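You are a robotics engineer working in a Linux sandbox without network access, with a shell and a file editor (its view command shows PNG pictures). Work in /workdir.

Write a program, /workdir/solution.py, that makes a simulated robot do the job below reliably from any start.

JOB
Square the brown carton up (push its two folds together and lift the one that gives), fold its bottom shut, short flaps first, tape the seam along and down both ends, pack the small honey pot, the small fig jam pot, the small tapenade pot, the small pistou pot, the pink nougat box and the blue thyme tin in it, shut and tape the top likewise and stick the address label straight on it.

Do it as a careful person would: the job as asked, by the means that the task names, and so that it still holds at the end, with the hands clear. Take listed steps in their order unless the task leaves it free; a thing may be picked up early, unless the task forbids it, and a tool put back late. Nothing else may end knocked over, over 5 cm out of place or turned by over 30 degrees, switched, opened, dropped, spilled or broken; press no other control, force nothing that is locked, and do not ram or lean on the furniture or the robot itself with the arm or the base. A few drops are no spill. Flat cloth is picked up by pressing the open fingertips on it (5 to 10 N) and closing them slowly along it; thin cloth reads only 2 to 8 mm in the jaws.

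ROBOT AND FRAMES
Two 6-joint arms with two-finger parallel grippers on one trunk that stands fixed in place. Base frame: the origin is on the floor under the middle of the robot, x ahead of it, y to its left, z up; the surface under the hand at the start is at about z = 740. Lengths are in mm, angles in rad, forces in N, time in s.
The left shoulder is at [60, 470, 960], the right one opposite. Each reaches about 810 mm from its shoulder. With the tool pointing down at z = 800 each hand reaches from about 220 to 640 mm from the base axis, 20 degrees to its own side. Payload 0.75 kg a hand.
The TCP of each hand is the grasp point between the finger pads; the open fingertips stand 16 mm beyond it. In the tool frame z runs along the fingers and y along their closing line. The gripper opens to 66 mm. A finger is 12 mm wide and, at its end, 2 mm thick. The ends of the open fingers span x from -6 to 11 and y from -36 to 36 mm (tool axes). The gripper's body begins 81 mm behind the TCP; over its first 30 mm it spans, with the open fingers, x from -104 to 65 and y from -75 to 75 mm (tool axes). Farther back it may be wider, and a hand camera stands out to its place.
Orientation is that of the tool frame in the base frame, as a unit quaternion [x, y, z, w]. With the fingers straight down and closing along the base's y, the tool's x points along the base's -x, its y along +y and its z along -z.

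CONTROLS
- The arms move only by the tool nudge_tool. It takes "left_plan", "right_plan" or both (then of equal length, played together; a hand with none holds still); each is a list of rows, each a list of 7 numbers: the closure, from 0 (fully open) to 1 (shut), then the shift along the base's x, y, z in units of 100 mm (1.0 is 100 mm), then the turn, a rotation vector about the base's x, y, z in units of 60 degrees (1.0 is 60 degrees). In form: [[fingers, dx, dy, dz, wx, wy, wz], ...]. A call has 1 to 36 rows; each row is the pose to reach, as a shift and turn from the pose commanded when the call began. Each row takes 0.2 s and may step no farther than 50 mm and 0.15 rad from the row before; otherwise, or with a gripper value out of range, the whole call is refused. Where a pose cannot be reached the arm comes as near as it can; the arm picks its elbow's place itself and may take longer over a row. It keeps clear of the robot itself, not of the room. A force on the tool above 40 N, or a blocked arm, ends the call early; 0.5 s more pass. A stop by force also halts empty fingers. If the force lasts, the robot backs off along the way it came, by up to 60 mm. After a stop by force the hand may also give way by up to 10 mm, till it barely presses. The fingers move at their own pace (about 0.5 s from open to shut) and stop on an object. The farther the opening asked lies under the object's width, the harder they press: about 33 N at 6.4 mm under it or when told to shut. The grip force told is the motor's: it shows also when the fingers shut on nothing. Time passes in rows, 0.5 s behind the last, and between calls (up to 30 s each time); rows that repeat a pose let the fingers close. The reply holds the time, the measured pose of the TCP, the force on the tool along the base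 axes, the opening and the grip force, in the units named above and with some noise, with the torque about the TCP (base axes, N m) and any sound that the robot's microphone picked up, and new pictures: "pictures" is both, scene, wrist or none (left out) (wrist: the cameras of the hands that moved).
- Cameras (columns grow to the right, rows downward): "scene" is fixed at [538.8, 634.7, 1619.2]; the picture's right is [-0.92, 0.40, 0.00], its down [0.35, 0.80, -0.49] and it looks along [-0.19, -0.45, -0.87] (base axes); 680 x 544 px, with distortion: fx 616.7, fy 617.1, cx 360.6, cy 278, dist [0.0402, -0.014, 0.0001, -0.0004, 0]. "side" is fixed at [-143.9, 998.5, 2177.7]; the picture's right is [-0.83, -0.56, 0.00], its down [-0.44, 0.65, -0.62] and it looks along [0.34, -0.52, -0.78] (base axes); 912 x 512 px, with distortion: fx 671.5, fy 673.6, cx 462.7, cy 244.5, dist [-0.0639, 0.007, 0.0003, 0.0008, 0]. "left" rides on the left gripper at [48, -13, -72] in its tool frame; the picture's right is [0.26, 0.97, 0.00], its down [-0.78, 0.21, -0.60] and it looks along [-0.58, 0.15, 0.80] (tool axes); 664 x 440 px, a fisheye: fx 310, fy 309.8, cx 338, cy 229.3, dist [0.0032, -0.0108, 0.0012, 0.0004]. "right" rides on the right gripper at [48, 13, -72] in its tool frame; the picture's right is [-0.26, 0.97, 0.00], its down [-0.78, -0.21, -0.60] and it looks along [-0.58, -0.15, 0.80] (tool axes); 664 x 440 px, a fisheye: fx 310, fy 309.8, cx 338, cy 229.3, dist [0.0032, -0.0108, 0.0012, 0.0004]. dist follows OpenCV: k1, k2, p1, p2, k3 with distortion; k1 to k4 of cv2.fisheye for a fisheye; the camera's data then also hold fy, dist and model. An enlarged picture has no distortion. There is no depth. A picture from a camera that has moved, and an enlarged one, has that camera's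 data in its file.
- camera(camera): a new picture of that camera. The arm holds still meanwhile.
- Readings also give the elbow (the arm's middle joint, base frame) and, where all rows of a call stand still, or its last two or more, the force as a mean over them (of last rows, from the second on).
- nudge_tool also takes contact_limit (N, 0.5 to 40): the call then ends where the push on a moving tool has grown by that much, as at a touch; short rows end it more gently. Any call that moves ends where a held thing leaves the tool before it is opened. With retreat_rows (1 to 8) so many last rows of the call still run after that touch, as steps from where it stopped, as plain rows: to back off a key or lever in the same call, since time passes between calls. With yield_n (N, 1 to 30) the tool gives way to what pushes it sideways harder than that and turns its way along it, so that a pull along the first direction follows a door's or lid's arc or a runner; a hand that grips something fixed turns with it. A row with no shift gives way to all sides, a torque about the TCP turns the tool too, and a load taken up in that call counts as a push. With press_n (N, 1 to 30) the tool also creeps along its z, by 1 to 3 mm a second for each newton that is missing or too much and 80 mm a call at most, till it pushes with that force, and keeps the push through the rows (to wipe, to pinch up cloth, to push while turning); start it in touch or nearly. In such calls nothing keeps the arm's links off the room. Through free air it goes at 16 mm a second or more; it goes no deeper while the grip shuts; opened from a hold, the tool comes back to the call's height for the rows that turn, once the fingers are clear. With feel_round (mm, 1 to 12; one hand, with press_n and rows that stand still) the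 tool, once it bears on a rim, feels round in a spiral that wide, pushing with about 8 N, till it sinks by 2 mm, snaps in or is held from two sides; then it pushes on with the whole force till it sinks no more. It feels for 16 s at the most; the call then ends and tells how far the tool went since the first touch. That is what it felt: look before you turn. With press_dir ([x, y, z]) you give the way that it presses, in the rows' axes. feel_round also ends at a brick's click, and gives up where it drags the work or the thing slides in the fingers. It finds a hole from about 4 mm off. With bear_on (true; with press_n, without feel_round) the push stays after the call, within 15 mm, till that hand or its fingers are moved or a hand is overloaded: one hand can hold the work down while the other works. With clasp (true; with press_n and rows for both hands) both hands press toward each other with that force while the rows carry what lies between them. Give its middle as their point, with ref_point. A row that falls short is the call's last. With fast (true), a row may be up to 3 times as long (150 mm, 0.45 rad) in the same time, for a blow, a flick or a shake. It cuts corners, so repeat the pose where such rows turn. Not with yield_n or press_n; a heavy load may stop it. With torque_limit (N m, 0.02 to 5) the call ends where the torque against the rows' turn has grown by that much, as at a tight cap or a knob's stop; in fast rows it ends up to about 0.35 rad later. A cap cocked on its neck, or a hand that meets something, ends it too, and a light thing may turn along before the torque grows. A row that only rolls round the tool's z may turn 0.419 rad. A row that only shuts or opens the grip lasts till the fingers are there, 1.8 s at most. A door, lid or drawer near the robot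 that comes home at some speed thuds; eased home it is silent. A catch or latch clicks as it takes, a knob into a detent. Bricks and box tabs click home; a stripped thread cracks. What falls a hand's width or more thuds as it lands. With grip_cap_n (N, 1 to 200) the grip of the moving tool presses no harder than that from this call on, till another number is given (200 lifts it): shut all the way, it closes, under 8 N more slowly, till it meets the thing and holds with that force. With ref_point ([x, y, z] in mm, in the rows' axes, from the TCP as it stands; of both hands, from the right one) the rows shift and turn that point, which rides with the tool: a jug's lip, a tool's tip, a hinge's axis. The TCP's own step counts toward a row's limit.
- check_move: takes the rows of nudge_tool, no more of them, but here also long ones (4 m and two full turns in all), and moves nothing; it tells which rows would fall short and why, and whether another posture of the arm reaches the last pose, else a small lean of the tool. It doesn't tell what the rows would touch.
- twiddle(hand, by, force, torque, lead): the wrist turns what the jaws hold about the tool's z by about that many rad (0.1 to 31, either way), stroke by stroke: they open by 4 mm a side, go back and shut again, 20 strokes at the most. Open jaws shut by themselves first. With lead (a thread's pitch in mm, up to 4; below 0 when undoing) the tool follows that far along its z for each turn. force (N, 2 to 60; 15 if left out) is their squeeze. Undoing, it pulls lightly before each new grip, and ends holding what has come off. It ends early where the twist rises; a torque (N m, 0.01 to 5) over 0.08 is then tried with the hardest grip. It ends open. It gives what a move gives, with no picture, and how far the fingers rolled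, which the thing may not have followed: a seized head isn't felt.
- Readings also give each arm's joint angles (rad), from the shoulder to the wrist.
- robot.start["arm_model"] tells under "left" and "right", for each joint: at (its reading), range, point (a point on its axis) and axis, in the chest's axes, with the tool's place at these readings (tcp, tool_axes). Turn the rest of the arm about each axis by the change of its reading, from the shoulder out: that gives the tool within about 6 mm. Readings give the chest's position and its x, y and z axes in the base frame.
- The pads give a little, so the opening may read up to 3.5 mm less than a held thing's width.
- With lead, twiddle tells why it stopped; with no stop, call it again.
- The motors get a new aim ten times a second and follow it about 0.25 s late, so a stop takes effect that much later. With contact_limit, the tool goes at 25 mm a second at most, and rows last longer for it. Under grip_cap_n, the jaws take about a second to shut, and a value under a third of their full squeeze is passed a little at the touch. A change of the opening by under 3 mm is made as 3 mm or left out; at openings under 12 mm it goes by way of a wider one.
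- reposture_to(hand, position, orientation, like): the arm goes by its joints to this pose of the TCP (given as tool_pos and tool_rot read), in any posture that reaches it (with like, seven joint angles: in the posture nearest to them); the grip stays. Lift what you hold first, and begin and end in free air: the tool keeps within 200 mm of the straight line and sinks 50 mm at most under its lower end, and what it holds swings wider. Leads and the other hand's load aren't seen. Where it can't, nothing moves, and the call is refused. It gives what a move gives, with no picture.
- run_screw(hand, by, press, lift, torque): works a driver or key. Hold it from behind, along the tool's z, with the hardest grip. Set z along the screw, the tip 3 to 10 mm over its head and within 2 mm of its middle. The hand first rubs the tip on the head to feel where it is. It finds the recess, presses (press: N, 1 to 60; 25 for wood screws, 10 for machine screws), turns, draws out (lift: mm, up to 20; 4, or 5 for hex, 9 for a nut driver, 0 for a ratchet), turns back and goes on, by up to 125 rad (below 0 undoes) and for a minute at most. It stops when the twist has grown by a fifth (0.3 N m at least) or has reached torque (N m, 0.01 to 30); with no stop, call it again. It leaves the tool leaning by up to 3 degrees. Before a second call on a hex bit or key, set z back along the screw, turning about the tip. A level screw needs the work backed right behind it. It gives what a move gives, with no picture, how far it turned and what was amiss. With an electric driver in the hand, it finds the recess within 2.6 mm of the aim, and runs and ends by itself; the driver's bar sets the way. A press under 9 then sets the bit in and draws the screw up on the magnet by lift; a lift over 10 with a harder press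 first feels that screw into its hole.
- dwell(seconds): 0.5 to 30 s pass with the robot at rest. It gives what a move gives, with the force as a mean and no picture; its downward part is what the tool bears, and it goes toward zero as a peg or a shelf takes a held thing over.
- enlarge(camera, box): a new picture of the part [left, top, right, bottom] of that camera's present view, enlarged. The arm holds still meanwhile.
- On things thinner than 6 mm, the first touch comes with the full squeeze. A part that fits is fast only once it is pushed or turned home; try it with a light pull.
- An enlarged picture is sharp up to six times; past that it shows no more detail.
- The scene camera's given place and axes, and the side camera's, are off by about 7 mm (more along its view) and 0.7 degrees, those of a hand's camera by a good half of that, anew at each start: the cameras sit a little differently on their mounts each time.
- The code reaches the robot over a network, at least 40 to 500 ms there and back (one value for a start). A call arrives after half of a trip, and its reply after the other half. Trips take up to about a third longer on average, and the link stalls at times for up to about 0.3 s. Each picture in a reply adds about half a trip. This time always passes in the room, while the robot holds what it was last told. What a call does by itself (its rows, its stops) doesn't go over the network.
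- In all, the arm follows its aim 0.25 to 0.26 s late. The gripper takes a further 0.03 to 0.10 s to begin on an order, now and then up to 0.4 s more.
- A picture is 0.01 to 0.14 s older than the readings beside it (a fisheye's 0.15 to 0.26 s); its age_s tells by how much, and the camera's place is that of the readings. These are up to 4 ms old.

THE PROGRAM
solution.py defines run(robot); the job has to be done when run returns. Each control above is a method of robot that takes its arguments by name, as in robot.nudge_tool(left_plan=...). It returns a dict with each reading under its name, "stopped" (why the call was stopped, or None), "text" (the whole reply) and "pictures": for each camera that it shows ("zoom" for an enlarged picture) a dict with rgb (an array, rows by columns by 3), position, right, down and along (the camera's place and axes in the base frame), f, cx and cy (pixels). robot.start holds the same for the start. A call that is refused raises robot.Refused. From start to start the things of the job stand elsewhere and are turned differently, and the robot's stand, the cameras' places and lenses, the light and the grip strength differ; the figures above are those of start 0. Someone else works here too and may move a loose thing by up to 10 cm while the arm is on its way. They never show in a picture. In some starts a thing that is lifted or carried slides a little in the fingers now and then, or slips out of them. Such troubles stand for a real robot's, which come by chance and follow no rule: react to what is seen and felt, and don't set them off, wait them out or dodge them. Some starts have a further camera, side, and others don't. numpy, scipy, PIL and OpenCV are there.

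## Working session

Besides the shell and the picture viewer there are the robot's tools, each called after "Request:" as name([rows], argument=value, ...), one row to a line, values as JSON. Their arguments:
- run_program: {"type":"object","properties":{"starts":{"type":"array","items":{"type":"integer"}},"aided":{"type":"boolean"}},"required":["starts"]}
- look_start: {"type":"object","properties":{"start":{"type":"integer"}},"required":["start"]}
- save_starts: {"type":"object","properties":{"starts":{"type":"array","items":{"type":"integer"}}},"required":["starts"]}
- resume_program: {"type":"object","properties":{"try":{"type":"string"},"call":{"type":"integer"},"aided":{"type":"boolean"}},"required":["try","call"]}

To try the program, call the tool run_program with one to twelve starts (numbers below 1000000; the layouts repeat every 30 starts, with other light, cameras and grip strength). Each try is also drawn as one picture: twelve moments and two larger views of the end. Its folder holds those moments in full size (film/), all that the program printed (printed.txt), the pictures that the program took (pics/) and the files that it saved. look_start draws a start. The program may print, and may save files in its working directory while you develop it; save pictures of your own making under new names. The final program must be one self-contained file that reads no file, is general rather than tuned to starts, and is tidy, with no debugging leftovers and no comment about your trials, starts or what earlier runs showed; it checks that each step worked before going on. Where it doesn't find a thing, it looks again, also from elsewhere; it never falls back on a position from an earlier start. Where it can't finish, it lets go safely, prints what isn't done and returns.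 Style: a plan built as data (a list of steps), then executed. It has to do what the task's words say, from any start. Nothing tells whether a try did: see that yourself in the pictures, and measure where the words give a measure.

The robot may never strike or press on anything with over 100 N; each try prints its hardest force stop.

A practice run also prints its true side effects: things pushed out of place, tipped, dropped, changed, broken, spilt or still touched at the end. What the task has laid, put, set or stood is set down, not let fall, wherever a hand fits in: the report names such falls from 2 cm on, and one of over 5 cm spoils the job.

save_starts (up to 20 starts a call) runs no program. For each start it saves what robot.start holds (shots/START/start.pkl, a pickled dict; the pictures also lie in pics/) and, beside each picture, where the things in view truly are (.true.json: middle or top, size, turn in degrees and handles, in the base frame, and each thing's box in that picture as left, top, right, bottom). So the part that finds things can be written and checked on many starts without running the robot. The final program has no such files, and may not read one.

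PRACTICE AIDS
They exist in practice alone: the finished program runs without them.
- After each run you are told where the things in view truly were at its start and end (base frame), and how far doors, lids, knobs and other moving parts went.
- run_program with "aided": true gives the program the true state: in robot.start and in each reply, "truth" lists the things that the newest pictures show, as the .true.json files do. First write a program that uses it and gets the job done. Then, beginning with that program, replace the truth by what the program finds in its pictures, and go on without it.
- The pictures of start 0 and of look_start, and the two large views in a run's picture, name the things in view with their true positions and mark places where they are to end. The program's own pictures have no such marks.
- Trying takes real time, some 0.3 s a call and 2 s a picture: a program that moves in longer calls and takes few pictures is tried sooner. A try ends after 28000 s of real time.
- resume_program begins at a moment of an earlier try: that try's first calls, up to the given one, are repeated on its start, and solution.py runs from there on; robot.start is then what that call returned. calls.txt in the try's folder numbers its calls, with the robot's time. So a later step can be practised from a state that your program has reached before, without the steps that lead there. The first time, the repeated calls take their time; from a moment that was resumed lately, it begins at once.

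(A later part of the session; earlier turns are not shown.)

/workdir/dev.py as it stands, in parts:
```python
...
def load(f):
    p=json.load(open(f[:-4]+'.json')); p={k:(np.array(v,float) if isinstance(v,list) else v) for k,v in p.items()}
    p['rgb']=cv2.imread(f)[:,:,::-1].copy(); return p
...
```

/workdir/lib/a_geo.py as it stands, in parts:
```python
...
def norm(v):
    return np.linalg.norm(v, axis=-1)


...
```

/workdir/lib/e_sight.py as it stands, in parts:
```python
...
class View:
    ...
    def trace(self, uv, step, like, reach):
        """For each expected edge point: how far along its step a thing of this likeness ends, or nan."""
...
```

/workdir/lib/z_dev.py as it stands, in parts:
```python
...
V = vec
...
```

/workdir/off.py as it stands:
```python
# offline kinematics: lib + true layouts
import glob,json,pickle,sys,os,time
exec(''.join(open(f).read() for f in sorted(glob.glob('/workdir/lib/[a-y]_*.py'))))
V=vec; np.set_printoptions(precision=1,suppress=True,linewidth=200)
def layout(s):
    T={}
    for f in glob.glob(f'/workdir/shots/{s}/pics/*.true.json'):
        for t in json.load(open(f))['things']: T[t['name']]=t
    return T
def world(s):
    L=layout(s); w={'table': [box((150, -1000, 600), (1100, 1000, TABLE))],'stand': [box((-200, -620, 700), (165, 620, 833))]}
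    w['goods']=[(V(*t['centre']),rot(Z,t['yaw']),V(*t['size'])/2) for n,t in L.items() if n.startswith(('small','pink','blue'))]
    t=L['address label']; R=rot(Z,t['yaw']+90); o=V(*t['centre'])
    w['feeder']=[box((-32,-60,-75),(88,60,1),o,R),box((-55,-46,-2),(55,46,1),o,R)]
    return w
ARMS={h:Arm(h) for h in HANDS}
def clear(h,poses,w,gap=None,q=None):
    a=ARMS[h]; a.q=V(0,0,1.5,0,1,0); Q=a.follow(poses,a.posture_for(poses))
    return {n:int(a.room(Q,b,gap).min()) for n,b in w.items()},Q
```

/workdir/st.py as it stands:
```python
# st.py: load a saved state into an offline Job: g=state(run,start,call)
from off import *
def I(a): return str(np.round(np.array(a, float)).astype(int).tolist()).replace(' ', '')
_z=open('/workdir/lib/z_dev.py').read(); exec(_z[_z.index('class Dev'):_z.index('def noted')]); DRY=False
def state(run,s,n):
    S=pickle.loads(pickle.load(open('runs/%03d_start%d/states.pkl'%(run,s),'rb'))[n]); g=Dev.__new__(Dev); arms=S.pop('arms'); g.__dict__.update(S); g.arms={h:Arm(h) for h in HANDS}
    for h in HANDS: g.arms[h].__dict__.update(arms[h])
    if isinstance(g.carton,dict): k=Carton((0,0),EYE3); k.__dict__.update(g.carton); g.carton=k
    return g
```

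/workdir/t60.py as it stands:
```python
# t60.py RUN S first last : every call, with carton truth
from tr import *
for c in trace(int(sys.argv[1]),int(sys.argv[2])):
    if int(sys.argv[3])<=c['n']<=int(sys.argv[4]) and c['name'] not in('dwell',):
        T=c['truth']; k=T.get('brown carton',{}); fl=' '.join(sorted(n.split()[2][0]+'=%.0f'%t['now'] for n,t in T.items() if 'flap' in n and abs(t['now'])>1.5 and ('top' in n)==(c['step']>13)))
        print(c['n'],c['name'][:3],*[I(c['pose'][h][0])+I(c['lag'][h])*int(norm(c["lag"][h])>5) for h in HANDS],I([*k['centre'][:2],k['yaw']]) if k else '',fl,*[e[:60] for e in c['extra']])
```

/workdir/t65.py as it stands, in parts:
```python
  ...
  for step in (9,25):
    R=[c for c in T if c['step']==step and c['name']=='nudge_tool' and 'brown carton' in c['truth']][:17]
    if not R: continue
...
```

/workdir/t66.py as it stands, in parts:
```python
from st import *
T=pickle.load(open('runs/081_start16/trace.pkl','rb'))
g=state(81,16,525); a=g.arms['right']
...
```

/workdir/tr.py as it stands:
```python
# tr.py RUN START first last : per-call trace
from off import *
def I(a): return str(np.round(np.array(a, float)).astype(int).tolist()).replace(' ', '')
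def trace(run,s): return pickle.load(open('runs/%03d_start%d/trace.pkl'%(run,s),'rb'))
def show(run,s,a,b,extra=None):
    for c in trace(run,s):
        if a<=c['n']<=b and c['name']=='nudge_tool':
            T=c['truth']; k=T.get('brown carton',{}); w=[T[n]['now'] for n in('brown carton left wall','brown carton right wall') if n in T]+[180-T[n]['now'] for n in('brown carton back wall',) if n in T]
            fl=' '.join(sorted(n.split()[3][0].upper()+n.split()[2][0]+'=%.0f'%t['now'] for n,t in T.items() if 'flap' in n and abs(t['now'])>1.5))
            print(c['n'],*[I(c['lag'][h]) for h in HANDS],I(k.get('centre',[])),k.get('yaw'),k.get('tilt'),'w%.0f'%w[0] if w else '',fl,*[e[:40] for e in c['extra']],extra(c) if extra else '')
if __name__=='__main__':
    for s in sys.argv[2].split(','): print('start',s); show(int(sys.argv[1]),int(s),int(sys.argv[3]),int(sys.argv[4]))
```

Request:
run_program(starts=[2,16,53,6,12,7], aided=true)

```text
start 2: the program ran to its end; ended at 1196 s after 556 calls; force stops 0; side effects: none; picture: runs/083_start2/film.png
truly, at the start (base frame, mm): brown carton middle [457.0, 126.0, 742.0], turned -86.0 degrees; small honey pot middle [547.0, 310.0, 769.0], turned 156.0 degrees; brown carton inside top [417.0, 123.0, 838.0], turned -86.0 degrees; small fig jam pot middle [467.0, 345.0, 769.0], turned 156.0 degrees; small tapenade pot middle [580.0, 385.0, 769.0], turned 156.0 degrees; small pistou pot middle [500.0, 420.0, 769.0], turned 156.0 degrees; pink nougat box middle [613.0, 460.0, 762.0], turned 156.0 degrees; blue thyme tin middle [532.0, 495.0, 765.0], turned 156.0 degrees; address label middle [564.0, -255.0, 815.0], turned -95.0 degrees; brown carton back bottom flap middle [376.0, -70.0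, 752.0], turned to 0.0 degrees (shut 90.0, open 0.0); brown carton back wall middle [470.0, -64.0, 752.0], turned to 178.0 degrees (shut 90.0, open 0.0); brown carton left bottom flap middle [366.0, 130.0, 749.0], turned to 0.0 degrees (shut 90.0, open 0.0); brown carton front bottom flap middle [363.0, 119.0, 742.0], turned to 0.0 degrees (shut 90.0, open 0.0); brown carton left wall middle [456.0, 136.0, 749.0], turned to 2.0 degrees (shut 90.0, open 0.0); preserves board middle [540.0, 403.0, 744.0], turned 156.0 degrees; brown carton back top flap middle [563.0, -57.0, 752.0], turned to 0.0 degrees (shut 90.0, open 0.0)
truly, at the end (base frame, mm): brown carton middle [397.0, 61.0, 787.0], turned 1.0 degrees; small honey pot middle [472.0, -71.0, 768.0], turned 37.0 degrees; small fig jam pot middle [467.0, 0.0, 768.0], turned 160.0 degrees; small tapenade pot middle [410.0, -80.0, 768.0], turned 1.0 degrees; small pistou pot middle [409.0, 1.0, 768.0], turned 158.0 degrees; pink nougat box middle [336.0, -67.0, 761.0], turned 84.0 degrees; blue thyme tin middle [337.0, -7.0, 764.0], turned 90.0 degrees; address label middle [400.0, 7.0, 835.0], turned -89.0 degrees; brown carton back wall middle [407.0, -132.0, 787.0], turned to 92.0 degrees (shut 90.0, open 0.0); red tape gun middle [510.0, -401.0, 769.0], turned 1.0 degrees; brown carton back top flap middle [406.0, -84.0, 833.0], turned to 90.1 degrees (shut 90.0, open 0.0); preserves board middle [540.0, 403.0, 744.0], turned 156.0 degrees; label feeder middle [592.0, -257.0, 777.0], turned -95.0 degrees; brown carton left top flap middle [343.0, -35.0, 829.0], turned to 90.0 degrees (shut 90.0, open 0.0); brown carton front top flap middle [398.0, 13.0, 833.0], turned to 90.2 degrees (shut 90.0, open 0.0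); brown carton back bottom flap middle [406.0, -84.0, 742.0], turned to 90.0 degrees (shut 90.0, open 0.0)
truly, parts that move: brown carton back bottom flap turns from 90 (shut) to 0 (open) degrees: 0 at the start, -0.1 to 90.3 on the way, 90 at the end; brown carton back wall turns from 90 (shut) to 0 (open) degrees: 178 at the start, 45 to 178 on the way, 92 at the end; brown carton left bottom flap turns from 90 (shut) to 0 (open) degrees: 0 at the start, 0 to 126.4 on the way, 89.8 at the end; brown carton front bottom flap turns from 90 (shut) to 0 (open) degrees: 0 at the start, -2.3 to 90.3 on the way, 90 at the end; brown carton left wall turns from 90 (shut) to 0 (open) degrees: 2 at the start, 2 to 135 on the way, 88 at the end; brown carton back top flap turns from 90 (shut) to 0 (open) degrees: 0 at the start, -0.5 to 90.3 on the way, 90.1 at the end; brown carton left top flap turns from 90 (shut) to 0 (open) degrees: 0 at the start, 0 to 105.6 on the way, 90 at the end; brown carton right bottom flap turns from 90 (shut) to 0 (open) degrees: -0 at the start, -0 to 122.3 on the way, 89.8 at the end
0#0 1#56 2#65 3#80 4#100 (carton err [-5,3,0,0,0,1,1,1] res 1 #116) 5#116 6#129 7#142 8#176 9#189 roller[92,-5][89,3,16]0.62 roller[92,9][92,8,0]0.60 (far unseen #228) (far unseen #232) 10#235 11#240 12#240 13#254 (carton err [-5,2,1,0,0,1,0,2] res 1 #269) 14#269 15#280 16#300 17#320 18#340 19#360 20#381 21#402 22#416 23#427 24#458 25#471 roller[92,-6][87,2,16]0.58 roller[90,10][89,8,1]0.54 (far unseen #509) (far unseen #512) 26#515 27#520 label [-4,-3,3] label [-1,0,0] 28#552 [end] #556 1196s

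start 16: the program ran to its end; ended at 1026 s after 543 calls; force stops 0; side effects: none; picture: runs/083_start16/film.png
truly, at the start (base frame, mm): brown carton middle [357.0, 73.0, 742.0], turned -86.0 degrees; small honey pot middle [375.0, 471.0, 769.0], turned -14.0 degrees; brown carton inside top [318.0, 70.0, 838.0], turned -86.0 degrees; small fig jam pot middle [461.0, 449.0, 769.0], turned -14.0 degrees; small tapenade pot middle [355.0, 391.0, 769.0], turned -14.0 degrees; small pistou pot middle [440.0, 369.0, 769.0], turned -14.0 degrees; pink nougat box middle [335.0, 312.0, 762.0], turned -14.0 degrees; blue thyme tin middle [420.0, 290.0, 765.0], turned -14.0 degrees; address label middle [431.0, -306.0, 815.0], turned -84.0 degrees; brown carton left wall middle [356.0, 83.0, 749.0], turned to 2.0 degrees (shut 90.0, open 0.0); brown carton back wall middle [370.0, -117.0, 752.0], turned to 178.0 degrees (shut 90.0, open 0.0); brown carton left bottom flap middle [267.0, 77.0, 749.0], turned to 0.0 degrees (shut 90.0, open 0.0); brown carton front bottom flap middle [264.0, 66.0, 742.0], turned to 0.0 degrees (shut 90.0, open 0.0); brown carton left top flap middle [446.0, 89.0, 749.0], turned to 0.0 degrees (shut 90.0, open 0.0); preserves board middle [398.0, 380.0, 744.0], turned -14.0 degrees; brown carton back bottom flap middle [277.0, -123.0, 752.0], turned to 0.0 degrees (shut 90.0, open 0.0)
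truly, at the end (base frame, mm): brown carton middle [406.0, 64.0, 787.0], turned 1.0 degrees; small honey pot middle [482.0, -74.0, 768.0], turned -116.0 degrees; small fig jam pot middle [475.0, 0.0, 768.0], turned -53.0 degrees; small tapenade pot middle [419.0, -69.0, 768.0], turned -4.0 degrees; small pistou pot middle [427.0, 5.0, 768.0], turned -33.0 degrees; pink nougat box middle [347.0, -66.0, 761.0], turned -90.0 degrees; blue thyme tin middle [349.0, -3.0, 764.0], turned -91.0 degrees; address label middle [410.0, 4.0, 835.0], turned -89.0 degrees; label feeder middle [459.0, -303.0, 777.0], turned -84.0 degrees; preserves board middle [398.0, 380.0, 744.0], turned -14.0 degrees; red tape gun middle [436.0, -450.0, 769.0], turned 1.0 degrees; brown carton back wall middle [415.0, -130.0, 787.0], turned to 91.5 degrees (shut 90.0, open 0.0); brown carton back top flap middle [414.0, -82.0, 833.0], turned to 90.2 degrees (shut 90.0, open 0.0); brown carton left top flap middle [352.0, -33.0, 829.0], turned to 90.0 degrees (shut 90.0, open 0.0); brown carton front top flap middle [407.0, 16.0, 833.0], turned to 90.2 degrees (shut 90.0, open 0.0); brown carton back bottom flap middle [414.0, -82.0, 742.0], turned to 90.0 degrees (shut 90.0, open 0.0)
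truly, parts that move: brown carton left wall turns from 90 (shut) to 0 (open) degrees: 2 at the start, 2 to 135 on the way, 88.5 at the end; brown carton back wall turns from 90 (shut) to 0 (open) degrees: 178 at the start, 45 to 178 on the way, 91.5 at the end; brown carton left bottom flap turns from 90 (shut) to 0 (open) degrees: 0 at the start, 0 to 125.3 on the way, 89.8 at the end; brown carton front bottom flap turns from 90 (shut) to 0 (open) degrees: 0 at the start, -0.8 to 90.3 on the way, 90 at the end; brown carton left top flap turns from 90 (shut) to 0 (open) degrees: 0 at the start, 0 to 105.2 on the way, 90 at the end; brown carton back bottom flap turns from 90 (shut) to 0 (open) degrees: 0 at the start, -0.1 to 90.3 on the way, 90 at the end; brown carton back top flap turns from 90 (shut) to 0 (open) degrees: 0 at the start, -0.5 to 90.3 on the way, 90.2 at the end; brown carton right bottom flap turns from 90 (shut) to 0 (open) degrees: -0 at the start, -0 to 121.9 on the way, 89.8 at the end
0#0 1#56 2#65 3#80 4#100 5#115 6#129 7#142 8#176 9#189 roller[94,-1][93,2,13]0.58 roller[93,2][95,-1,-1]0.53 10#227 11#232 12#232 13#246 14#262 15#273 16#293 17#313 18#333 19#353 20#374 21#395 22#409 23#420 24#451 25#464 roller[89,-1][88,2,14]0.56 roller[90,4][88,4,1]0.49 26#502 27#507 label [-3,-1,0] label [1,0,0] 28#539 [end] #543 1026s

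start 53: the program ran to its end; ended at 352 s after 182 calls; force stops 0; side effects: pc gun was pushed out of place; picture: runs/083_start53/film.png
truly, at the start (base frame, mm): brown carton middle [440.0, 125.0, 742.0], turned -90.0 degrees; small honey pot middle [445.0, 290.0, 769.0], turned -177.0 degrees; brown carton inside top [400.0, 125.0, 838.0], turned -90.0 degrees; small fig jam pot middle [358.0, 286.0, 769.0], turned -177.0 degrees; small tapenade pot middle [441.0, 372.0, 769.0], turned -177.0 degrees; small pistou pot middle [353.0, 367.0, 769.0], turned -177.0 degrees; pink nougat box middle [437.0, 454.0, 762.0], turned -177.0 degrees; blue thyme tin middle [349.0, 449.0, 765.0], turned -177.0 degrees; address label middle [492.0, -265.0, 815.0], turned -90.0 degrees; preserves board middle [397.0, 370.0, 744.0], turned -177.0 degrees; brown carton back bottom flap middle [346.0, -65.0, 752.0], turned to 0.0 degrees (shut 90.0, open 0.0); brown carton right bottom flap middle [350.0, -75.0, 745.0], turned to -0.0 degrees (shut 90.0, open 0.0); brown carton back wall middle [440.0, -65.0, 752.0], turned to 178.0 degrees (shut 90.0, open 0.0); brown carton left bottom flap middle [350.0, 135.0, 749.0], turned to 0.0 degrees (shut 90.0, open 0.0); brown carton front bottom flap middle [346.0, 125.0, 742.0], turned to 0.0 degrees (shut 90.0, open 0.0); brown carton right wall middle [440.0, -75.0, 745.0], turned to 2.0 degrees (shut 90.0, open 0.0)
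truly, at the end (base frame, mm): brown carton middle [385.0, -19.0, 742.0], turned -85.0 degrees; small honey pot middle [445.0, 290.0, 769.0], turned -177.0 degrees; brown carton inside top [346.0, -22.0, 838.0], turned -85.0 degrees; small fig jam pot middle [358.0, 286.0, 769.0], turned -177.0 degrees; small tapenade pot middle [441.0, 372.0, 769.0], turned -177.0 degrees; small pistou pot middle [353.0, 367.0, 769.0], turned -177.0 degrees; pink nougat box middle [437.0, 454.0, 762.0], turned -177.0 degrees; blue thyme tin middle [349.0, 449.0, 765.0], turned -177.0 degrees; address label middle [524.0, -360.0, 815.0], turned -85.0 degrees; preserves board middle [397.0, 370.0, 744.0], turned -177.0 degrees; red tape gun middle [430.0, -441.0, 769.0], turned -37.0 degrees; brown carton back bottom flap middle [308.0, -216.0, 752.0], turned to 0.0 degrees (shut 90.0, open 0.0); brown carton right bottom flap middle [313.0, -226.0, 745.0], turned to -0.0 degrees (shut 90.0, open 0.0); brown carton back wall middle [401.0, -208.0, 752.0], turned to 178.0 degrees (shut 90.0, open 0.0); brown carton right wall middle [402.0, -218.0, 745.0], turned to 2.0 degrees (shut 90.0, open 0.0); label feeder middle [552.0, -358.0, 777.0], turned -85.0 degrees
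truly, parts that move: brown carton back bottom flap turns from 90 (shut) to 0 (open) degrees: 0 at the start, 0 to 0 on the way, 0 at the end; brown carton right bottom flap turns from 90 (shut) to 0 (open) degrees: -0 at the start, -0 to -0 on the way, -0 at the end; brown carton back wall turns from 90 (shut) to 0 (open) degrees: 178 at the start, 178 to 178 on the way, 178 at the end; brown carton left bottom flap turns from 90 (shut) to 0 (open) degrees: 0 at the start, 0 to 0 on the way, 0 at the end; brown carton front bottom flap turns from 90 (shut) to 0 (open) degrees: 0 at the start, 0 to 0 on the way, 0 at the end; brown carton right wall turns from 90 (shut) to 0 (open) degrees: 2 at the start, 2 to 2 on the way, 2 at the end; brown carton back top flap turns from 90 (shut) to 0 (open) degrees: 0 at the start, 0 to 0 on the way, 0 at the end; brown carton right top flap turns from 90 (shut) to 0 (open) degrees: -0 at the start, -0 to -0 on the way, 0 at the end
0#0 1#56 2#68 3#83 (carton unseen #103) (carton unseen #106) (carton unseen #110) (carton unseen #113) (carton unseen #116) Could not square the carton up: the carton is not to be seen.
(carton unseen #123) (carton unseen #126) (carton unseen #130) (carton unseen #133) (carton unseen #136) Could not square the carton up: the carton is not to be seen.
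(carton unseen #143) (carton unseen #146) (carton unseen #150) (carton unseen #153) (carton unseen #156) Could not square the carton up: the carton is not to be seen.
(carton unseen #163) (carton unseen #166) (carton unseen #170) (carton unseen #173) (carton unseen #176) Could not square the carton up: the carton is not to be seen.
GAVE UP 3 176

start 6: the program ran to its end; ended at 1112 s after 550 calls; force stops 0; side effects: none; picture: runs/083_start6/film.png
truly, at the start (base frame, mm): brown carton middle [490.0, 125.0, 742.0], turned -90.0 degrees; small honey pot middle [494.0, 508.0, 769.0], turned -55.0 degrees; brown carton inside top [450.0, 125.0, 838.0], turned -90.0 degrees; small fig jam pot middle [545.0, 436.0, 769.0], turned -55.0 degrees; small tapenade pot middle [427.0, 461.0, 769.0], turned -55.0 degrees; small pistou pot middle [478.0, 389.0, 769.0], turned -55.0 degrees; pink nougat box middle [360.0, 413.0, 762.0], turned -55.0 degrees; blue thyme tin middle [411.0, 342.0, 765.0], turned -55.0 degrees; address label middle [542.0, -265.0, 815.0], turned -90.0 degrees; brown carton back bottom flap middle [396.0, -65.0, 752.0], turned to 0.0 degrees (shut 90.0, open 0.0); brown carton left bottom flap middle [400.0, 135.0, 749.0], turned to 0.0 degrees (shut 90.0, open 0.0); brown carton front bottom flap middle [396.0, 125.0, 742.0], turned to 0.0 degrees (shut 90.0, open 0.0); brown carton right bottom flap middle [400.0, -75.0, 745.0], turned to -0.0 degrees (shut 90.0, open 0.0); brown carton back wall middle [490.0, -65.0, 752.0], turned to 178.0 degrees (shut 90.0, open 0.0); brown carton left wall middle [490.0, 135.0, 749.0], turned to 2.0 degrees (shut 90.0, open 0.0); brown carton right wall middle [490.0, -75.0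, 745.0], turned to 2.0 degrees (shut 90.0, open 0.0)
truly, at the end (base frame, mm): brown carton middle [401.0, 66.0, 787.0], turned 0.0 degrees; small honey pot middle [478.0, -78.0, 768.0], turned -113.0 degrees; brown carton inside top [401.0, -31.0, 748.0], turned 0.0 degrees; small fig jam pot middle [468.0, 2.0, 768.0], turned -53.0 degrees; small tapenade pot middle [407.0, -70.0, 768.0], turned -6.0 degrees; small pistou pot middle [410.0, 7.0, 768.0], turned -53.0 degrees; pink nougat box middle [341.0, -61.0, 761.0], turned -90.0 degrees; blue thyme tin middle [340.0, -3.0, 764.0], turned -91.0 degrees; address label middle [403.0, 6.0, 835.0], turned -90.0 degrees; preserves board middle [452.0, 425.0, 744.0], turned -55.0 degrees; red tape gun middle [509.0, -391.0, 769.0], turned 1.0 degrees; brown carton back wall middle [406.0, -128.0, 787.0], turned to 91.8 degrees (shut 90.0, open 0.0); brown carton back top flap middle [406.0, -80.0, 833.0], turned to 90.1 degrees (shut 90.0, open 0.0); label feeder middle [570.0, -265.0, 777.0], turned -90.0 degrees; brown carton left top flap middle [345.0, -30.0, 829.0], turned to 90.0 degrees (shut 90.0, open 0.0); brown carton front top flap middle [401.0, 18.0, 833.0], turned to 90.2 degrees (shut 90.0, open 0.0)
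truly, parts that move: brown carton back bottom flap turns from 90 (shut) to 0 (open) degrees: 0 at the start, -0.1 to 90.3 on the way, 90 at the end; brown carton left bottom flap turns from 90 (shut) to 0 (open) degrees: 0 at the start, 0 to 124 on the way, 89.8 at the end; brown carton front bottom flap turns from 90 (shut) to 0 (open) degrees: 0 at the start, -2.3 to 90.4 on the way, 90 at the end; brown carton right bottom flap turns from 90 (shut) to 0 (open) degrees: -0 at the start, -0 to 123.7 on the way, 89.8 at the end; brown carton back wall turns from 90 (shut) to 0 (open) degrees: 178 at the start, 45 to 178 on the way, 91.8 at the end; brown carton left wall turns from 90 (shut) to 0 (open) degrees: 2 at the start, 2 to 135 on the way, 88.2 at the end; brown carton right wall turns from 90 (shut) to 0 (open) degrees: 2 at the start, 2 to 135 on the way, 88.2 at the end; brown carton back top flap turns from 90 (shut) to 0 (open) degrees: 0 at the start, -0.5 to 90.3 on the way, 90.1 at the end
0#0 1#56 2#65 3#80 4#100 5#115 6#129 7#142 8#176 9#189 roller[89,-8][86,-2,12]0.31 roller[87,-14][84,-8,2]0.34 (carton unseen #218) (carton unseen #218) 10#231 11#236 12#236 13#250 14#265 15#276 16#296 17#316 18#336 19#356 20#377 21#398 22#412 23#423 24#454 25#467 roller[83,5][81,5,12]0.39 roller[87,9][88,7,0]0.35 26#506 27#511 (label unseen #515) label [1,-1,0] label [-2,0,0] 28#546 [end] #550 1112s

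start 12: the program ran to its end; ended at 1024 s after 539 calls; force stops 0; side effects: none; picture: runs/083_start12/film.png
truly, at the start (base frame, mm): brown carton middle [407.0, 124.0, 742.0], turned -80.0 degrees; small honey pot middle [304.0, 417.0, 769.0], turned 68.0 degrees; brown carton inside top [368.0, 117.0, 838.0], turned -80.0 degrees; small fig jam pot middle [337.0, 498.0, 769.0], turned 68.0 degrees; small tapenade pot middle [380.0, 386.0, 769.0], turned 68.0 degrees; small pistou pot middle [413.0, 468.0, 769.0], turned 68.0 degrees; pink nougat box middle [456.0, 356.0, 762.0], turned 68.0 degrees; blue thyme tin middle [489.0, 437.0, 765.0], turned 68.0 degrees; address label middle [446.0, -258.0, 815.0], turned -87.0 degrees; brown carton left bottom flap middle [317.0, 118.0, 749.0], turned to 0.0 degrees (shut 90.0, open 0.0); brown carton front bottom flap middle [315.0, 107.0, 742.0], turned to 0.0 degrees (shut 90.0, open 0.0); brown carton back bottom flap middle [347.0, -80.0, 752.0], turned to 0.0 degrees (shut 90.0, open 0.0); brown carton left wall middle [405.0, 134.0, 749.0], turned to 2.0 degrees (shut 90.0, open 0.0); brown carton right bottom flap middle [353.0, -89.0, 745.0], turned to -0.0 degrees (shut 90.0, open 0.0); preserves board middle [397.0, 427.0, 744.0], turned 68.0 degrees; brown carton back wall middle [440.0, -63.0, 752.0], turned to 178.0 degrees (shut 90.0, open 0.0)
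truly, at the end (base frame, mm): brown carton middle [397.0, 65.0, 787.0], turned 1.0 degrees; brown carton inside top [399.0, -32.0, 748.0], turned 1.0 degrees; small tapenade pot middle [409.0, -67.0, 768.0], turned -164.0 degrees; small pistou pot middle [412.0, 9.0, 768.0], turned 91.0 degrees; pink nougat box middle [341.0, -62.0, 761.0], turned 91.0 degrees; blue thyme tin middle [343.0, -7.0, 764.0], turned 90.0 degrees; address label middle [400.0, 6.0, 835.0], turned -88.0 degrees; red tape gun middle [409.0, -404.0, 769.0], turned 4.0 degrees; label feeder middle [474.0, -256.0, 777.0], turned -87.0 degrees; preserves board middle [397.0, 427.0, 744.0], turned 68.0 degrees; brown carton back wall middle [408.0, -129.0, 787.0], turned to 92.0 degrees (shut 90.0, open 0.0); brown carton back top flap middle [407.0, -81.0, 833.0], turned to 90.2 degrees (shut 90.0, open 0.0); brown carton left top flap middle [344.0, -32.0, 829.0], turned to 90.0 degrees (shut 90.0, open 0.0); brown carton front top flap middle [398.0, 16.0, 833.0], turned to 90.2 degrees (shut 90.0, open 0.0); brown carton back bottom flap middle [407.0, -81.0, 742.0], turned to 90.0 degrees (shut 90.0, open 0.0); brown carton right top flap middle [461.0, -32.0, 829.0], turned to 90.0 degrees (shut 90.0, open 0.0)
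truly, parts that move: brown carton left bottom flap turns from 90 (shut) to 0 (open) degrees: 0 at the start, 0 to 124.8 on the way, 89.8 at the end; brown carton front bottom flap turns from 90 (shut) to 0 (open) degrees: 0 at the start, -2.2 to 90.3 on the way, 90 at the end; brown carton back bottom flap turns from 90 (shut) to 0 (open) degrees: 0 at the start, -0.4 to 90.3 on the way, 90 at the end; brown carton left wall turns from 90 (shut) to 0 (open) degrees: 2 at the start, 2 to 135 on the way, 88 at the end; brown carton right bottom flap turns from 90 (shut) to 0 (open) degrees: -0 at the start, -0 to 123.9 on the way, 89.8 at the end; brown carton back wall turns from 90 (shut) to 0 (open) degrees: 178 at the start, 45 to 178 on the way, 92 at the end; brown carton back top flap turns from 90 (shut) to 0 (open) degrees: 0 at the start, -0.6 to 90.3 on the way, 90.2 at the end; brown carton right top flap turns from 90 (shut) to 0 (open) degrees: -0 at the start, -0 to 109.6 on the way, 90 at the end
0#0 1#56 2#65 3#80 4#100 5#115 6#129 7#142 8#175 9#188 roller[94,-6][93,-1,15]0.63 roller[95,8][96,5,0]0.63 10#226 11#231 12#231 13#246 14#260 15#271 16#291 17#311 18#331 (in [5,6]) 19#351 20#372 21#393 22#407 23#418 24#449 25#462 roller[88,-3][86,0,10]0.56 roller[91,8][90,7,1]0.55 26#498 27#503 label [0,0,0] label [-2,1,0] 28#535 [end] #539 1024s

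start 7: the program ran to its end; ended at 1049 s after 558 calls; force stops 0; side effects: none; picture: runs/083_start7/film.png
truly, at the start (base frame, mm): brown carton middle [390.0, 75.0, 742.0], turned -90.0 degrees; small honey pot middle [499.0, 408.0, 769.0], turned -88.0 degrees; brown carton inside top [350.0, 75.0, 838.0], turned -90.0 degrees; small fig jam pot middle [503.0, 320.0, 769.0], turned -88.0 degrees; small tapenade pot middle [417.0, 405.0, 769.0], turned -88.0 degrees; small pistou pot middle [421.0, 317.0, 769.0], turned -88.0 degrees; pink nougat box middle [335.0, 402.0, 762.0], turned -88.0 degrees; blue thyme tin middle [339.0, 314.0, 765.0], turned -88.0 degrees; address label middle [442.0, -315.0, 815.0], turned -90.0 degrees; brown carton left wall middle [390.0, 85.0, 749.0], turned to 2.0 degrees (shut 90.0, open 0.0); brown carton left bottom flap middle [300.0, 85.0, 749.0], turned to 0.0 degrees (shut 90.0, open 0.0); brown carton front bottom flap middle [296.0, 75.0, 742.0], turned to 0.0 degrees (shut 90.0, open 0.0); brown carton back wall middle [390.0, -115.0, 752.0], turned to 178.0 degrees (shut 90.0, open 0.0); brown carton back bottom flap middle [296.0, -115.0, 752.0], turned to 0.0 degrees (shut 90.0, open 0.0); brown carton left top flap middle [480.0, 85.0, 749.0], turned to 0.0 degrees (shut 90.0, open 0.0); brown carton front top flap middle [484.0, 75.0, 742.0], turned to 0.0 degrees (shut 90.0, open 0.0)
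truly, at the end (base frame, mm): brown carton middle [400.0, 63.0, 787.0], turned 0.0 degrees; small honey pot middle [471.0, -72.0, 768.0], turned 132.0 degrees; small fig jam pot middle [470.0, -1.0, 768.0], turned -126.0 degrees; small tapenade pot middle [414.0, -78.0, 768.0], turned -93.0 degrees; small pistou pot middle [412.0, 1.0, 768.0], turned -87.0 degrees; pink nougat box middle [346.0, -63.0, 761.0], turned -90.0 degrees; blue thyme tin middle [339.0, -6.0, 764.0], turned -91.0 degrees; address label middle [400.0, 6.0, 835.0], turned -89.0 degrees; label feeder middle [470.0, -315.0, 777.0], turned -90.0 degrees; preserves board middle [419.0, 361.0, 744.0], turned -88.0 degrees; red tape gun middle [406.0, -448.0, 769.0], turned 1.0 degrees; brown carton back wall middle [406.0, -130.0, 787.0], turned to 92.0 degrees (shut 90.0, open 0.0); brown carton back top flap middle [406.0, -82.0, 833.0], turned to 90.2 degrees (shut 90.0, open 0.0); brown carton left top flap middle [344.0, -32.0, 829.0], turned to 90.0 degrees (shut 90.0, open 0.0); brown carton front top flap middle [399.0, 15.0, 833.0], turned to 90.2 degrees (shut 90.0, open 0.0); brown carton right top flap middle [461.0, -35.0, 829.0], turned to 90.0 degrees (shut 90.0, open 0.0)
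truly, parts that move: brown carton left wall turns from 90 (shut) to 0 (open) degrees: 2 at the start, 2 to 135 on the way, 88 at the end; brown carton left bottom flap turns from 90 (shut) to 0 (open) degrees: 0 at the start, 0 to 124.2 on the way, 89.8 at the end; brown carton front bottom flap turns from 90 (shut) to 0 (open) degrees: 0 at the start, -1.7 to 90.3 on the way, 90 at the end; brown carton back wall turns from 90 (shut) to 0 (open) degrees: 178 at the start, 45 to 178 on the way, 92 at the end; brown carton back bottom flap turns from 90 (shut) to 0 (open) degrees: 0 at the start, -0.1 to 90.3 on the way, 90 at the end; brown carton left top flap turns from 90 (shut) to 0 (open) degrees: 0 at the start, 0 to 105.9 on the way, 90 at the end; brown carton front top flap turns from 90 (shut) to 0 (open) degrees: 0 at the start, 0 to 90.3 on the way, 90.2 at the end; brown carton back top flap turns from 90 (shut) to 0 (open) degrees: 0 at the start, -1.1 to 90.3 on the way, 90.2 at the end
0#0 1#56 2#68 (flat err [-34,12,0] #83) 3#83 4#103 5#118 6#131 7#144 8#177 9#190 roller[89,-3][88,4,14]0.49 roller[92,-1][92,0,0]0.48 10#228 11#233 12#233 13#247 14#262 15#273 16#293 (fig jam pot unseen #301) Could not pack the fig jam pot: the fig jam pot is not where it was.
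(tapenade pot err [70,-103,0] #311) 17#328 18#348 19#368 20#389 21#410 22#424 23#435 24#466 25#479 roller[87,-3][85,2,11]0.49 roller[88,9][90,8,0]0.42 26#517 27#522 label [-1,-1,0] label [-3,2,0] 28#554 [end] #558 1049s
```

```bash
cd /workdir && export OMP_NUM_THREADS=1
python3 t60.py 83 53 66 104; echo; python3 t60.py 83 7 66 90
```

```text
66 rep [357,561,1117][19,135,14] [320,-463,1048] [440,125,-90] 
68 cam [357,561,1117] [319,-463,1048] [440,125,-90]  taken
69 rep [357,561,1118] [340,-26,966][21,437,-82] [440,125,-90] 
71 cam [357,561,1118] [341,-26,966][0,-2,5] [440,125,-90]  taken
72 nud [358,562,1118] [340,-25,967][0,-2,5] [440,125,-90] 
73 rep [440,151,842][81,-413,-275] [341,-25,967][0,-1,5] [440,125,-90] 
74 nud [440,150,842] [341,-24,967][0,-1,5] [440,125,-90] 
75 rep [440,150,842] [444,-96,848][103,-73,-113] [440,125,-90] 
76 nud [442,149,770] [441,-97,768] [440,125,-90] 
77 nud [442,149,767] [441,-97,767] [440,125,-90] 
78 nud [381,123,767] [380,-124,767] [380,99,-90] 
79 nud [383,122,836] [384,-121,837] [380,99,-90] 
80 rep [383,122,837] [283,-51,954][-100,71,116] [380,99,-90] 
81 nud [384,122,837] [283,-51,956][-1,-1,-6] [380,99,-90] 
83 cam [384,122,838] [283,-51,956][0,-1,-5] [380,99,-90]  taken
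84 rep [377,223,813][-7,101,-25] [284,-51,957] [380,99,-90] 
85 rep [377,223,813] [379,-170,841][95,-120,-121] [380,99,-90] 
86 nud [374,224,761] [375,-171,778] [380,99,-90] 
87 nud [373,226,759] [376,-173,777] [380,99,-90] 
88 nud [374,226,756] [376,-173,775] [380,99,-90] 
89 nud [377,224,756][0,5,1] [377,-169,774] [380,99,-90] 
90 nud [376,205,759][-1,-14,4] [378,-145,781][1,22,7] [379,86,-89] 
91 nud [376,205,759][-1,-14,4] [379,-142,802][3,23,12] [379,86,-89] 
92 nud [380,201,756][3,9,0] [370,-158,869][-7,17,2] [382,82,-90] 
93 nud [378,106,755] [362,-121,936][-15,-4,-31] [385,-19,-85] 
94 nud [379,124,756] [363,-98,929][-13,-9,-37] [385,-19,-85] 
95 nud [378,302,983] [363,-97,930][-13,-8,-36] [385,-19,-85] 
96 nud [379,302,984] [376,32,901][-1,-4,-7] [385,-19,-85] 
98 nud [380,302,987][3,2,4] [378,-143,967] [385,-19,-85] 
99 nud [380,302,987][3,2,4] [377,-171,1010] [385,-19,-85] 
100 rep [267,182,1116][-110,-118,134] [377,-171,1010] [385,-19,-85] 
101 nud [267,182,1117] [377,-171,1011] [385,-19,-85] 
103 cam [266,182,1116] [378,-171,1011] [385,-19,-85]  taken
104 rep [478,272,1093][214,90,-23] [378,-171,1012] [385,-19,-85] 

66 rep [357,561,1118][19,135,16] [279,-517,1048] [390,75,-90] 
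68 cam [357,561,1118] [279,-517,1048]   taken
69 rep [358,562,1118] [297,-77,964][18,439,-84]  
71 cam [358,562,1118] [297,-76,964]   taken
72 nud [358,562,1118] [297,-76,964]  
73 rep [395,101,843][37,-462,-274] [297,-75,965]  
74 nud [396,101,843][0,1,5] [297,-74,965]  
75 rep [396,101,843][1,1,5] [401,-143,846][105,-70,-115]  
76 nud [396,102,769] [399,-144,769]  
77 nud [396,101,768] [398,-145,767]  
78 nud [360,115,766][-4,3,-2] [364,-134,769]  
79 nud [363,112,839] [363,-132,837]  
80 rep [363,111,839] [264,-62,953][-100,70,115]  
81 nud [363,111,840] [264,-63,954][0,-3,-8]  
83 cam [364,111,840] [264,-63,954][0,-3,-8]   taken
84 rep [355,213,813][-8,101,-25] [264,-63,954][0,-3,-8]  
85 rep [355,213,813] [364,-181,841][100,-120,-121]  
86 nud [354,215,761] [361,-184,779]  
87 nud [356,214,761] [360,-183,778]  
88 nud [355,215,756] [359,-183,772]  
89 nud [357,213,756] [362,-179,773]  
90 nud [363,208,756][7,0,1] [367,-176,774][6,1,0]  
```

View /workdir/runs/083_start53/film.png

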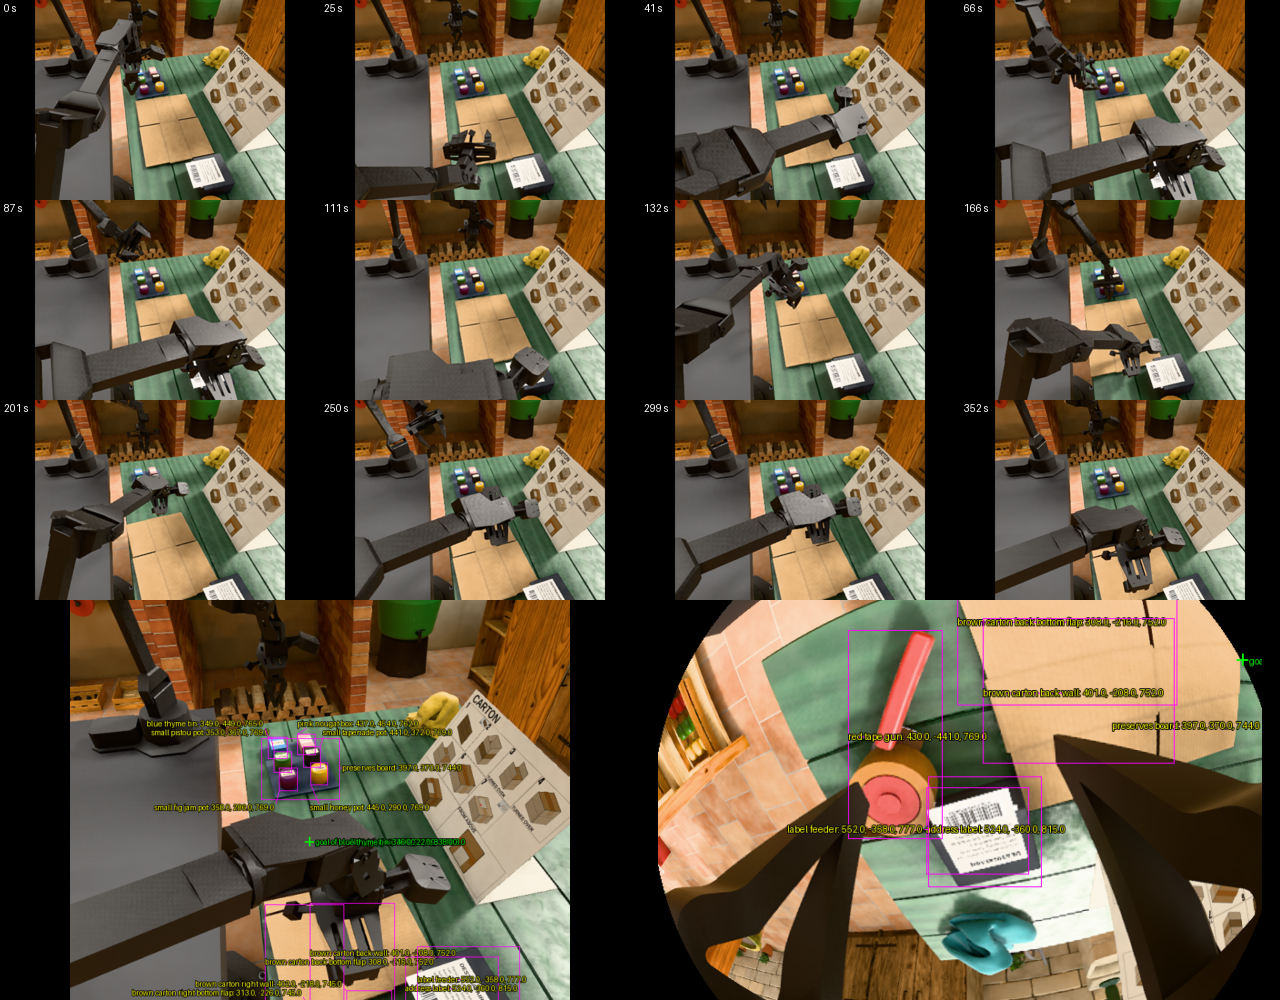

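```bash
cd /workdir && export OMP_NUM_THREADS=1 && cat > t68.py <<'E'
# squaring: tip heights at the slide's press and at the folds
from st import *
for d in sorted(glob.glob('runs/0[6-9]*_start*')):
    if not os.path.exists(d+'/trace.pkl'): continue
    T=pickle.load(open(d+'/trace.pkl','rb'))
    A=[t for t in T if t['step']==2 and t['name']=='nudge_tool']; B=[t for t in T if t['step']==3 and t['name']=='nudge_tool']
    if len(B)<8: continue
    def tip(t,h,pt=(0,0,16)): p,R=t['pose'][h]; return p+R@V(*pt)
    o=d[5:].replace('_start','/')
    if len(A)>5:
        k=[i for i,t in enumerate(A) if tip(t,'right')[2]<758]; t=A[k[1]]
        o+=' slide %.1f %.1f'%(tip(t,'left')[2]-740,tip(t,'right')[2]-740)
    k=[i for i,t in enumerate(B) if tip(t,'right')[2]<772][0]
    for t in B[k+3:k+7]:
        l,r=tip(t,'left',(9,0,16)),tip(t,'right',(0,-33,16)); w=[x['now'] for n,x in t['truth'].items() if n.endswith('left wall') or n.endswith('right wall')]
        o+=' | %.1f %.1f d%.0f %s'%(l[2]-740,r[2]-740,norm(l-r),'%.0f'%w[0] if w else '')
    print(o)
E
python3 t68.py
```

```text
063/10 slide 11.5 12.3 | 4.5 1.5 d397 2 | 4.3 17.3 d397 2 | 5.5 36.8 d375 5 | 5.1 55.7 d373 5
063/23 slide 11.5 11.0 | 3.7 7.5 d397 2 | 3.7 20.4 d397 6 | 4.5 35.2 d396 10 | 4.4 56.9 d396 11
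063/28 slide 11.4 12.7 | 4.0 8.1 d400 2 | 4.2 18.5 d399 5 | 4.9 33.7 d398 10 | 4.8 56.1 d397 15
063/3 slide 12.5 10.8 | 4.3 4.9 d398 2 | 4.4 17.0 d398 2 | 4.6 33.0 d399 2 | 4.9 55.8 d399 2
063/5 slide 11.6 12.4 | 4.4 5.3 d399 2 | 4.6 17.7 d399 2 | 4.8 33.1 d399 2 | 5.1 56.9 d399 2
063/9 slide 11.2 12.1 | 4.1 5.4 d398 2 | 4.2 19.0 d398 6 | 5.0 34.2 d397 11 | 4.6 56.7 d395 15
064/10 slide 11.2 12.6 | 4.4 8.9 d406 2 | 4.7 9.2 d397 2 | 4.8 27.3 d397 8 | 4.7 45.8 d395 13
064/16 slide 10.5 11.9 | 4.6 13.8 d406 2 | 7.9 13.1 d366 2 | 8.1 32.7 d364 2 | 7.5 48.2 d365 2
064/18 slide 12.4 11.9 | 4.7 9.1 d407 2 | 4.8 10.3 d399 2 | 4.8 28.9 d398 8 | 4.9 45.7 d396 13
064/23 slide 11.0 11.3 | 4.1 8.5 d405 2 | 4.2 10.5 d398 2 | 4.2 30.0 d397 8 | 4.3 47.5 d395 14
064/5 slide 10.8 13.3 | 4.7 9.5 d405 2 | 4.7 9.5 d399 2 | 4.7 26.7 d398 7 | 4.7 46.1 d397 13
065/10 slide 11.0 13.0 | 3.4 9.5 d406 2 | 4.0 10.4 d399 2 | 4.0 27.3 d398 7 | 5.1 100.6 d385 31
065/16 slide 10.7 11.8 | 3.3 8.7 d407 2 | 3.6 10.2 d398 2 | 3.7 28.4 d397 8 | 4.7 99.1 d384 31
065/18 slide 12.0 12.3 | 3.7 9.1 d408 2 | 3.8 10.3 d399 2 | 3.7 29.3 d398 8 | 4.0 100.0 d386 31
065/24 slide 12.3 12.3 | 4.0 8.1 d405 2 | 4.0 8.3 d400 2 | 4.5 25.9 d398 7 | 4.7 98.4 d386 30
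066/12 slide 12.3 10.9 | 3.2 9.8 d408 2 | 3.2 10.2 d398 2 | 3.3 27.8 d398 7 | 3.0 99.9 d385 31
066/13 slide 12.4 11.5 | 3.0 9.1 d405 2 | 3.1 9.6 d398 2 | 3.3 26.9 d397 7 | 3.1 98.6 d385 30
066/16 slide 11.1 11.6 | 3.5 9.5 d405 2 | 3.8 10.3 d398 2 | 4.0 27.8 d398 7 | 5.5 99.4 d384 31
066/6 slide 12.1 12.3 | 3.5 10.2 d407 2 | 3.6 10.7 d399 2 | 3.6 29.0 d398 8 | 3.6 100.1 d385 31
067/1 slide 11.9 10.5 | 3.1 9.9 d407 2 | 3.5 10.6 d398 2 | 3.5 29.9 d398 8 | 3.9 98.9 d385 30
067/11 slide 12.7 10.8 | 2.6 9.3 d408 2 | 2.6 10.8 d399 2 | 2.9 28.5 d398 7 | 2.9 99.1 d386 30
067/14 slide 10.7 12.5 | 2.8 8.2 d405 2 | 2.8 8.6 d399 2 | 3.1 28.6 d398 8 | 2.7 100.7 d385 31
067/2 slide 11.0 12.4 | 3.9 9.5 d408 2 | 4.0 10.8 d399 2 | 4.1 29.1 d399 8 | 4.1 100.3 d386 31
067/20 slide 11.6 11.3 | 3.7 10.5 d405 2 | 3.7 11.0 d398 2 | 3.6 28.3 d397 7 | 4.7 98.9 d385 30
067/24 slide 12.2 12.1 | 3.6 9.3 d407 2 | 4.0 8.8 d399 2 | 4.1 26.9 d398 8 | 4.1 98.9 d386 31
067/26 slide 12.6 10.9 | 3.2 8.8 d408 2 | 3.2 9.8 d399 2 | 3.5 27.9 d398 8 | 3.4 99.6 d386 31
067/7 slide 12.0 11.1 | 3.4 9.4 d407 2 | 3.3 9.7 d399 2 | 3.4 26.3 d398 7 | 5.2 100.1 d385 31
073/1 slide 12.3 10.1 | 3.5 10.9 d406 2 | 3.4 11.3 d398 2 | 3.4 30.5 d397 8 | 3.9 99.2 d385 30
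073/11 slide 12.7 10.8 | 2.7 10.4 d407 2 | 2.7 11.1 d399 2 | 2.9 29.4 d398 8 | 3.0 99.4 d386 30
073/2 slide 10.9 12.3 | 3.7 9.2 d406 2 | 4.0 10.5 d399 2 | 3.9 29.2 d398 8 | 4.0 100.7 d386 31
073/20 slide 11.5 11.5 | 3.7 10.1 d407 2 | 3.5 10.7 d398 2 | 3.5 27.2 d398 7 | 4.1 98.6 d386 30
073/24 slide 12.5 11.9 | 3.6 8.9 d406 2 | 3.9 9.6 d399 2 | 4.2 28.0 d398 8 | 3.9 99.5 d386 31
073/5 slide 12.1 11.9 | 3.7 9.5 d405 2 | 3.9 9.6 d399 2 | 4.3 28.5 d398 8 | 5.2 99.0 d385 31
079/1 slide 11.2 11.0 | 3.7 11.2 d400 2 | 3.7 10.9 d398 2 | 3.4 30.8 d397 8 | 4.0 99.9 d384 31
079/10 slide 11.5 12.5 | 3.6 9.6 d408 2 | 4.3 10.0 d398 2 | 4.3 26.9 d398 7 | 5.4 100.1 d385 31
079/16 slide 11.1 11.4 | 3.5 10.8 d406 2 | 3.8 11.1 d398 2 | 3.8 28.8 d398 7 | 5.1 99.7 d384 31
079/2 slide 11.0 12.5 | 4.0 10.4 d406 2 | 4.2 10.9 d399 2 | 4.2 28.6 d399 7 | 4.3 100.9 d385 31
079/4 slide 10.9 11.6 | 3.1 8.9 d405 2 | 3.1 9.6 d398 2 | 3.1 27.5 d397 8 | 3.7 99.0 d384 31
079/8 slide 11.5 11.3 | 3.5 9.6 d407 2 | 3.6 10.3 d398 2 | 3.6 29.9 d397 8 | 3.7 100.5 d385 31
081/16 slide 11.3 11.7 | 3.3 9.5 d406 2 | 3.7 10.0 d398 2 | 3.8 28.4 d397 8 | 4.8 99.2 d384 31
081/2 slide 10.7 12.2 | 3.5 9.6 d408 2 | 3.9 10.9 d399 2 | 3.9 28.5 d399 7 | 4.0 100.0 d386 30
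081/28 slide 11.6 12.9 | 3.6 10.2 d407 2 | 3.7 11.0 d400 2 | 3.7 26.4 d399 7 | 3.5 97.8 d387 30
081/34 slide 11.7 11.1 | 3.2 9.9 d408 2 | 3.0 11.2 d399 2 | 3.1 27.5 d398 7 | 3.4 99.6 d386 30
081/53 slide 11.5 10.4 | 3.1 11.4 d407 2 | 3.3 10.8 d398 2 | 3.4 29.4 d398 8 | 3.0 100.1 d385 31
081/6 slide 11.6 12.5 | 3.3 9.0 d407 2 | 3.5 10.3 d399 2 | 3.6 28.3 d398 7 | 3.4 99.0 d386 30
083/12 slide 13.0 10.1 | 3.3 9.9 d407 2 | 3.3 9.8 d398 2 | 3.2 26.8 d397 7 | 3.2 100.6 d385 31
083/16 slide 10.5 11.9 | 3.7 9.2 d405 2 | 4.0 10.5 d398 2 | 4.0 28.5 d397 8 | 5.0 99.6 d385 31
083/2 slide 10.9 12.4 | 3.7 9.9 d408 2 | 4.0 10.3 d399 2 | 4.1 28.6 d399 8 | 4.0 101.1 d385 31
083/53 slide 11.3 10.7 | 3.2 11.0 d408 2 | 6.3 16.5 d364 2 | 6.2 37.7 d363 2 | 2.8 100.0 d381 2
083/6 slide 11.3 12.6 | 3.1 9.8 d409 2 | 3.4 10.8 d399 2 | 3.4 28.2 d398 7 | 3.2 99.3 d386 30
083/7 slide 11.9 11.2 | 3.2 9.3 d407 2 | 3.5 10.0 d399 2 | 3.3 26.6 d398 7 | 4.5 100.8 d385 31
```

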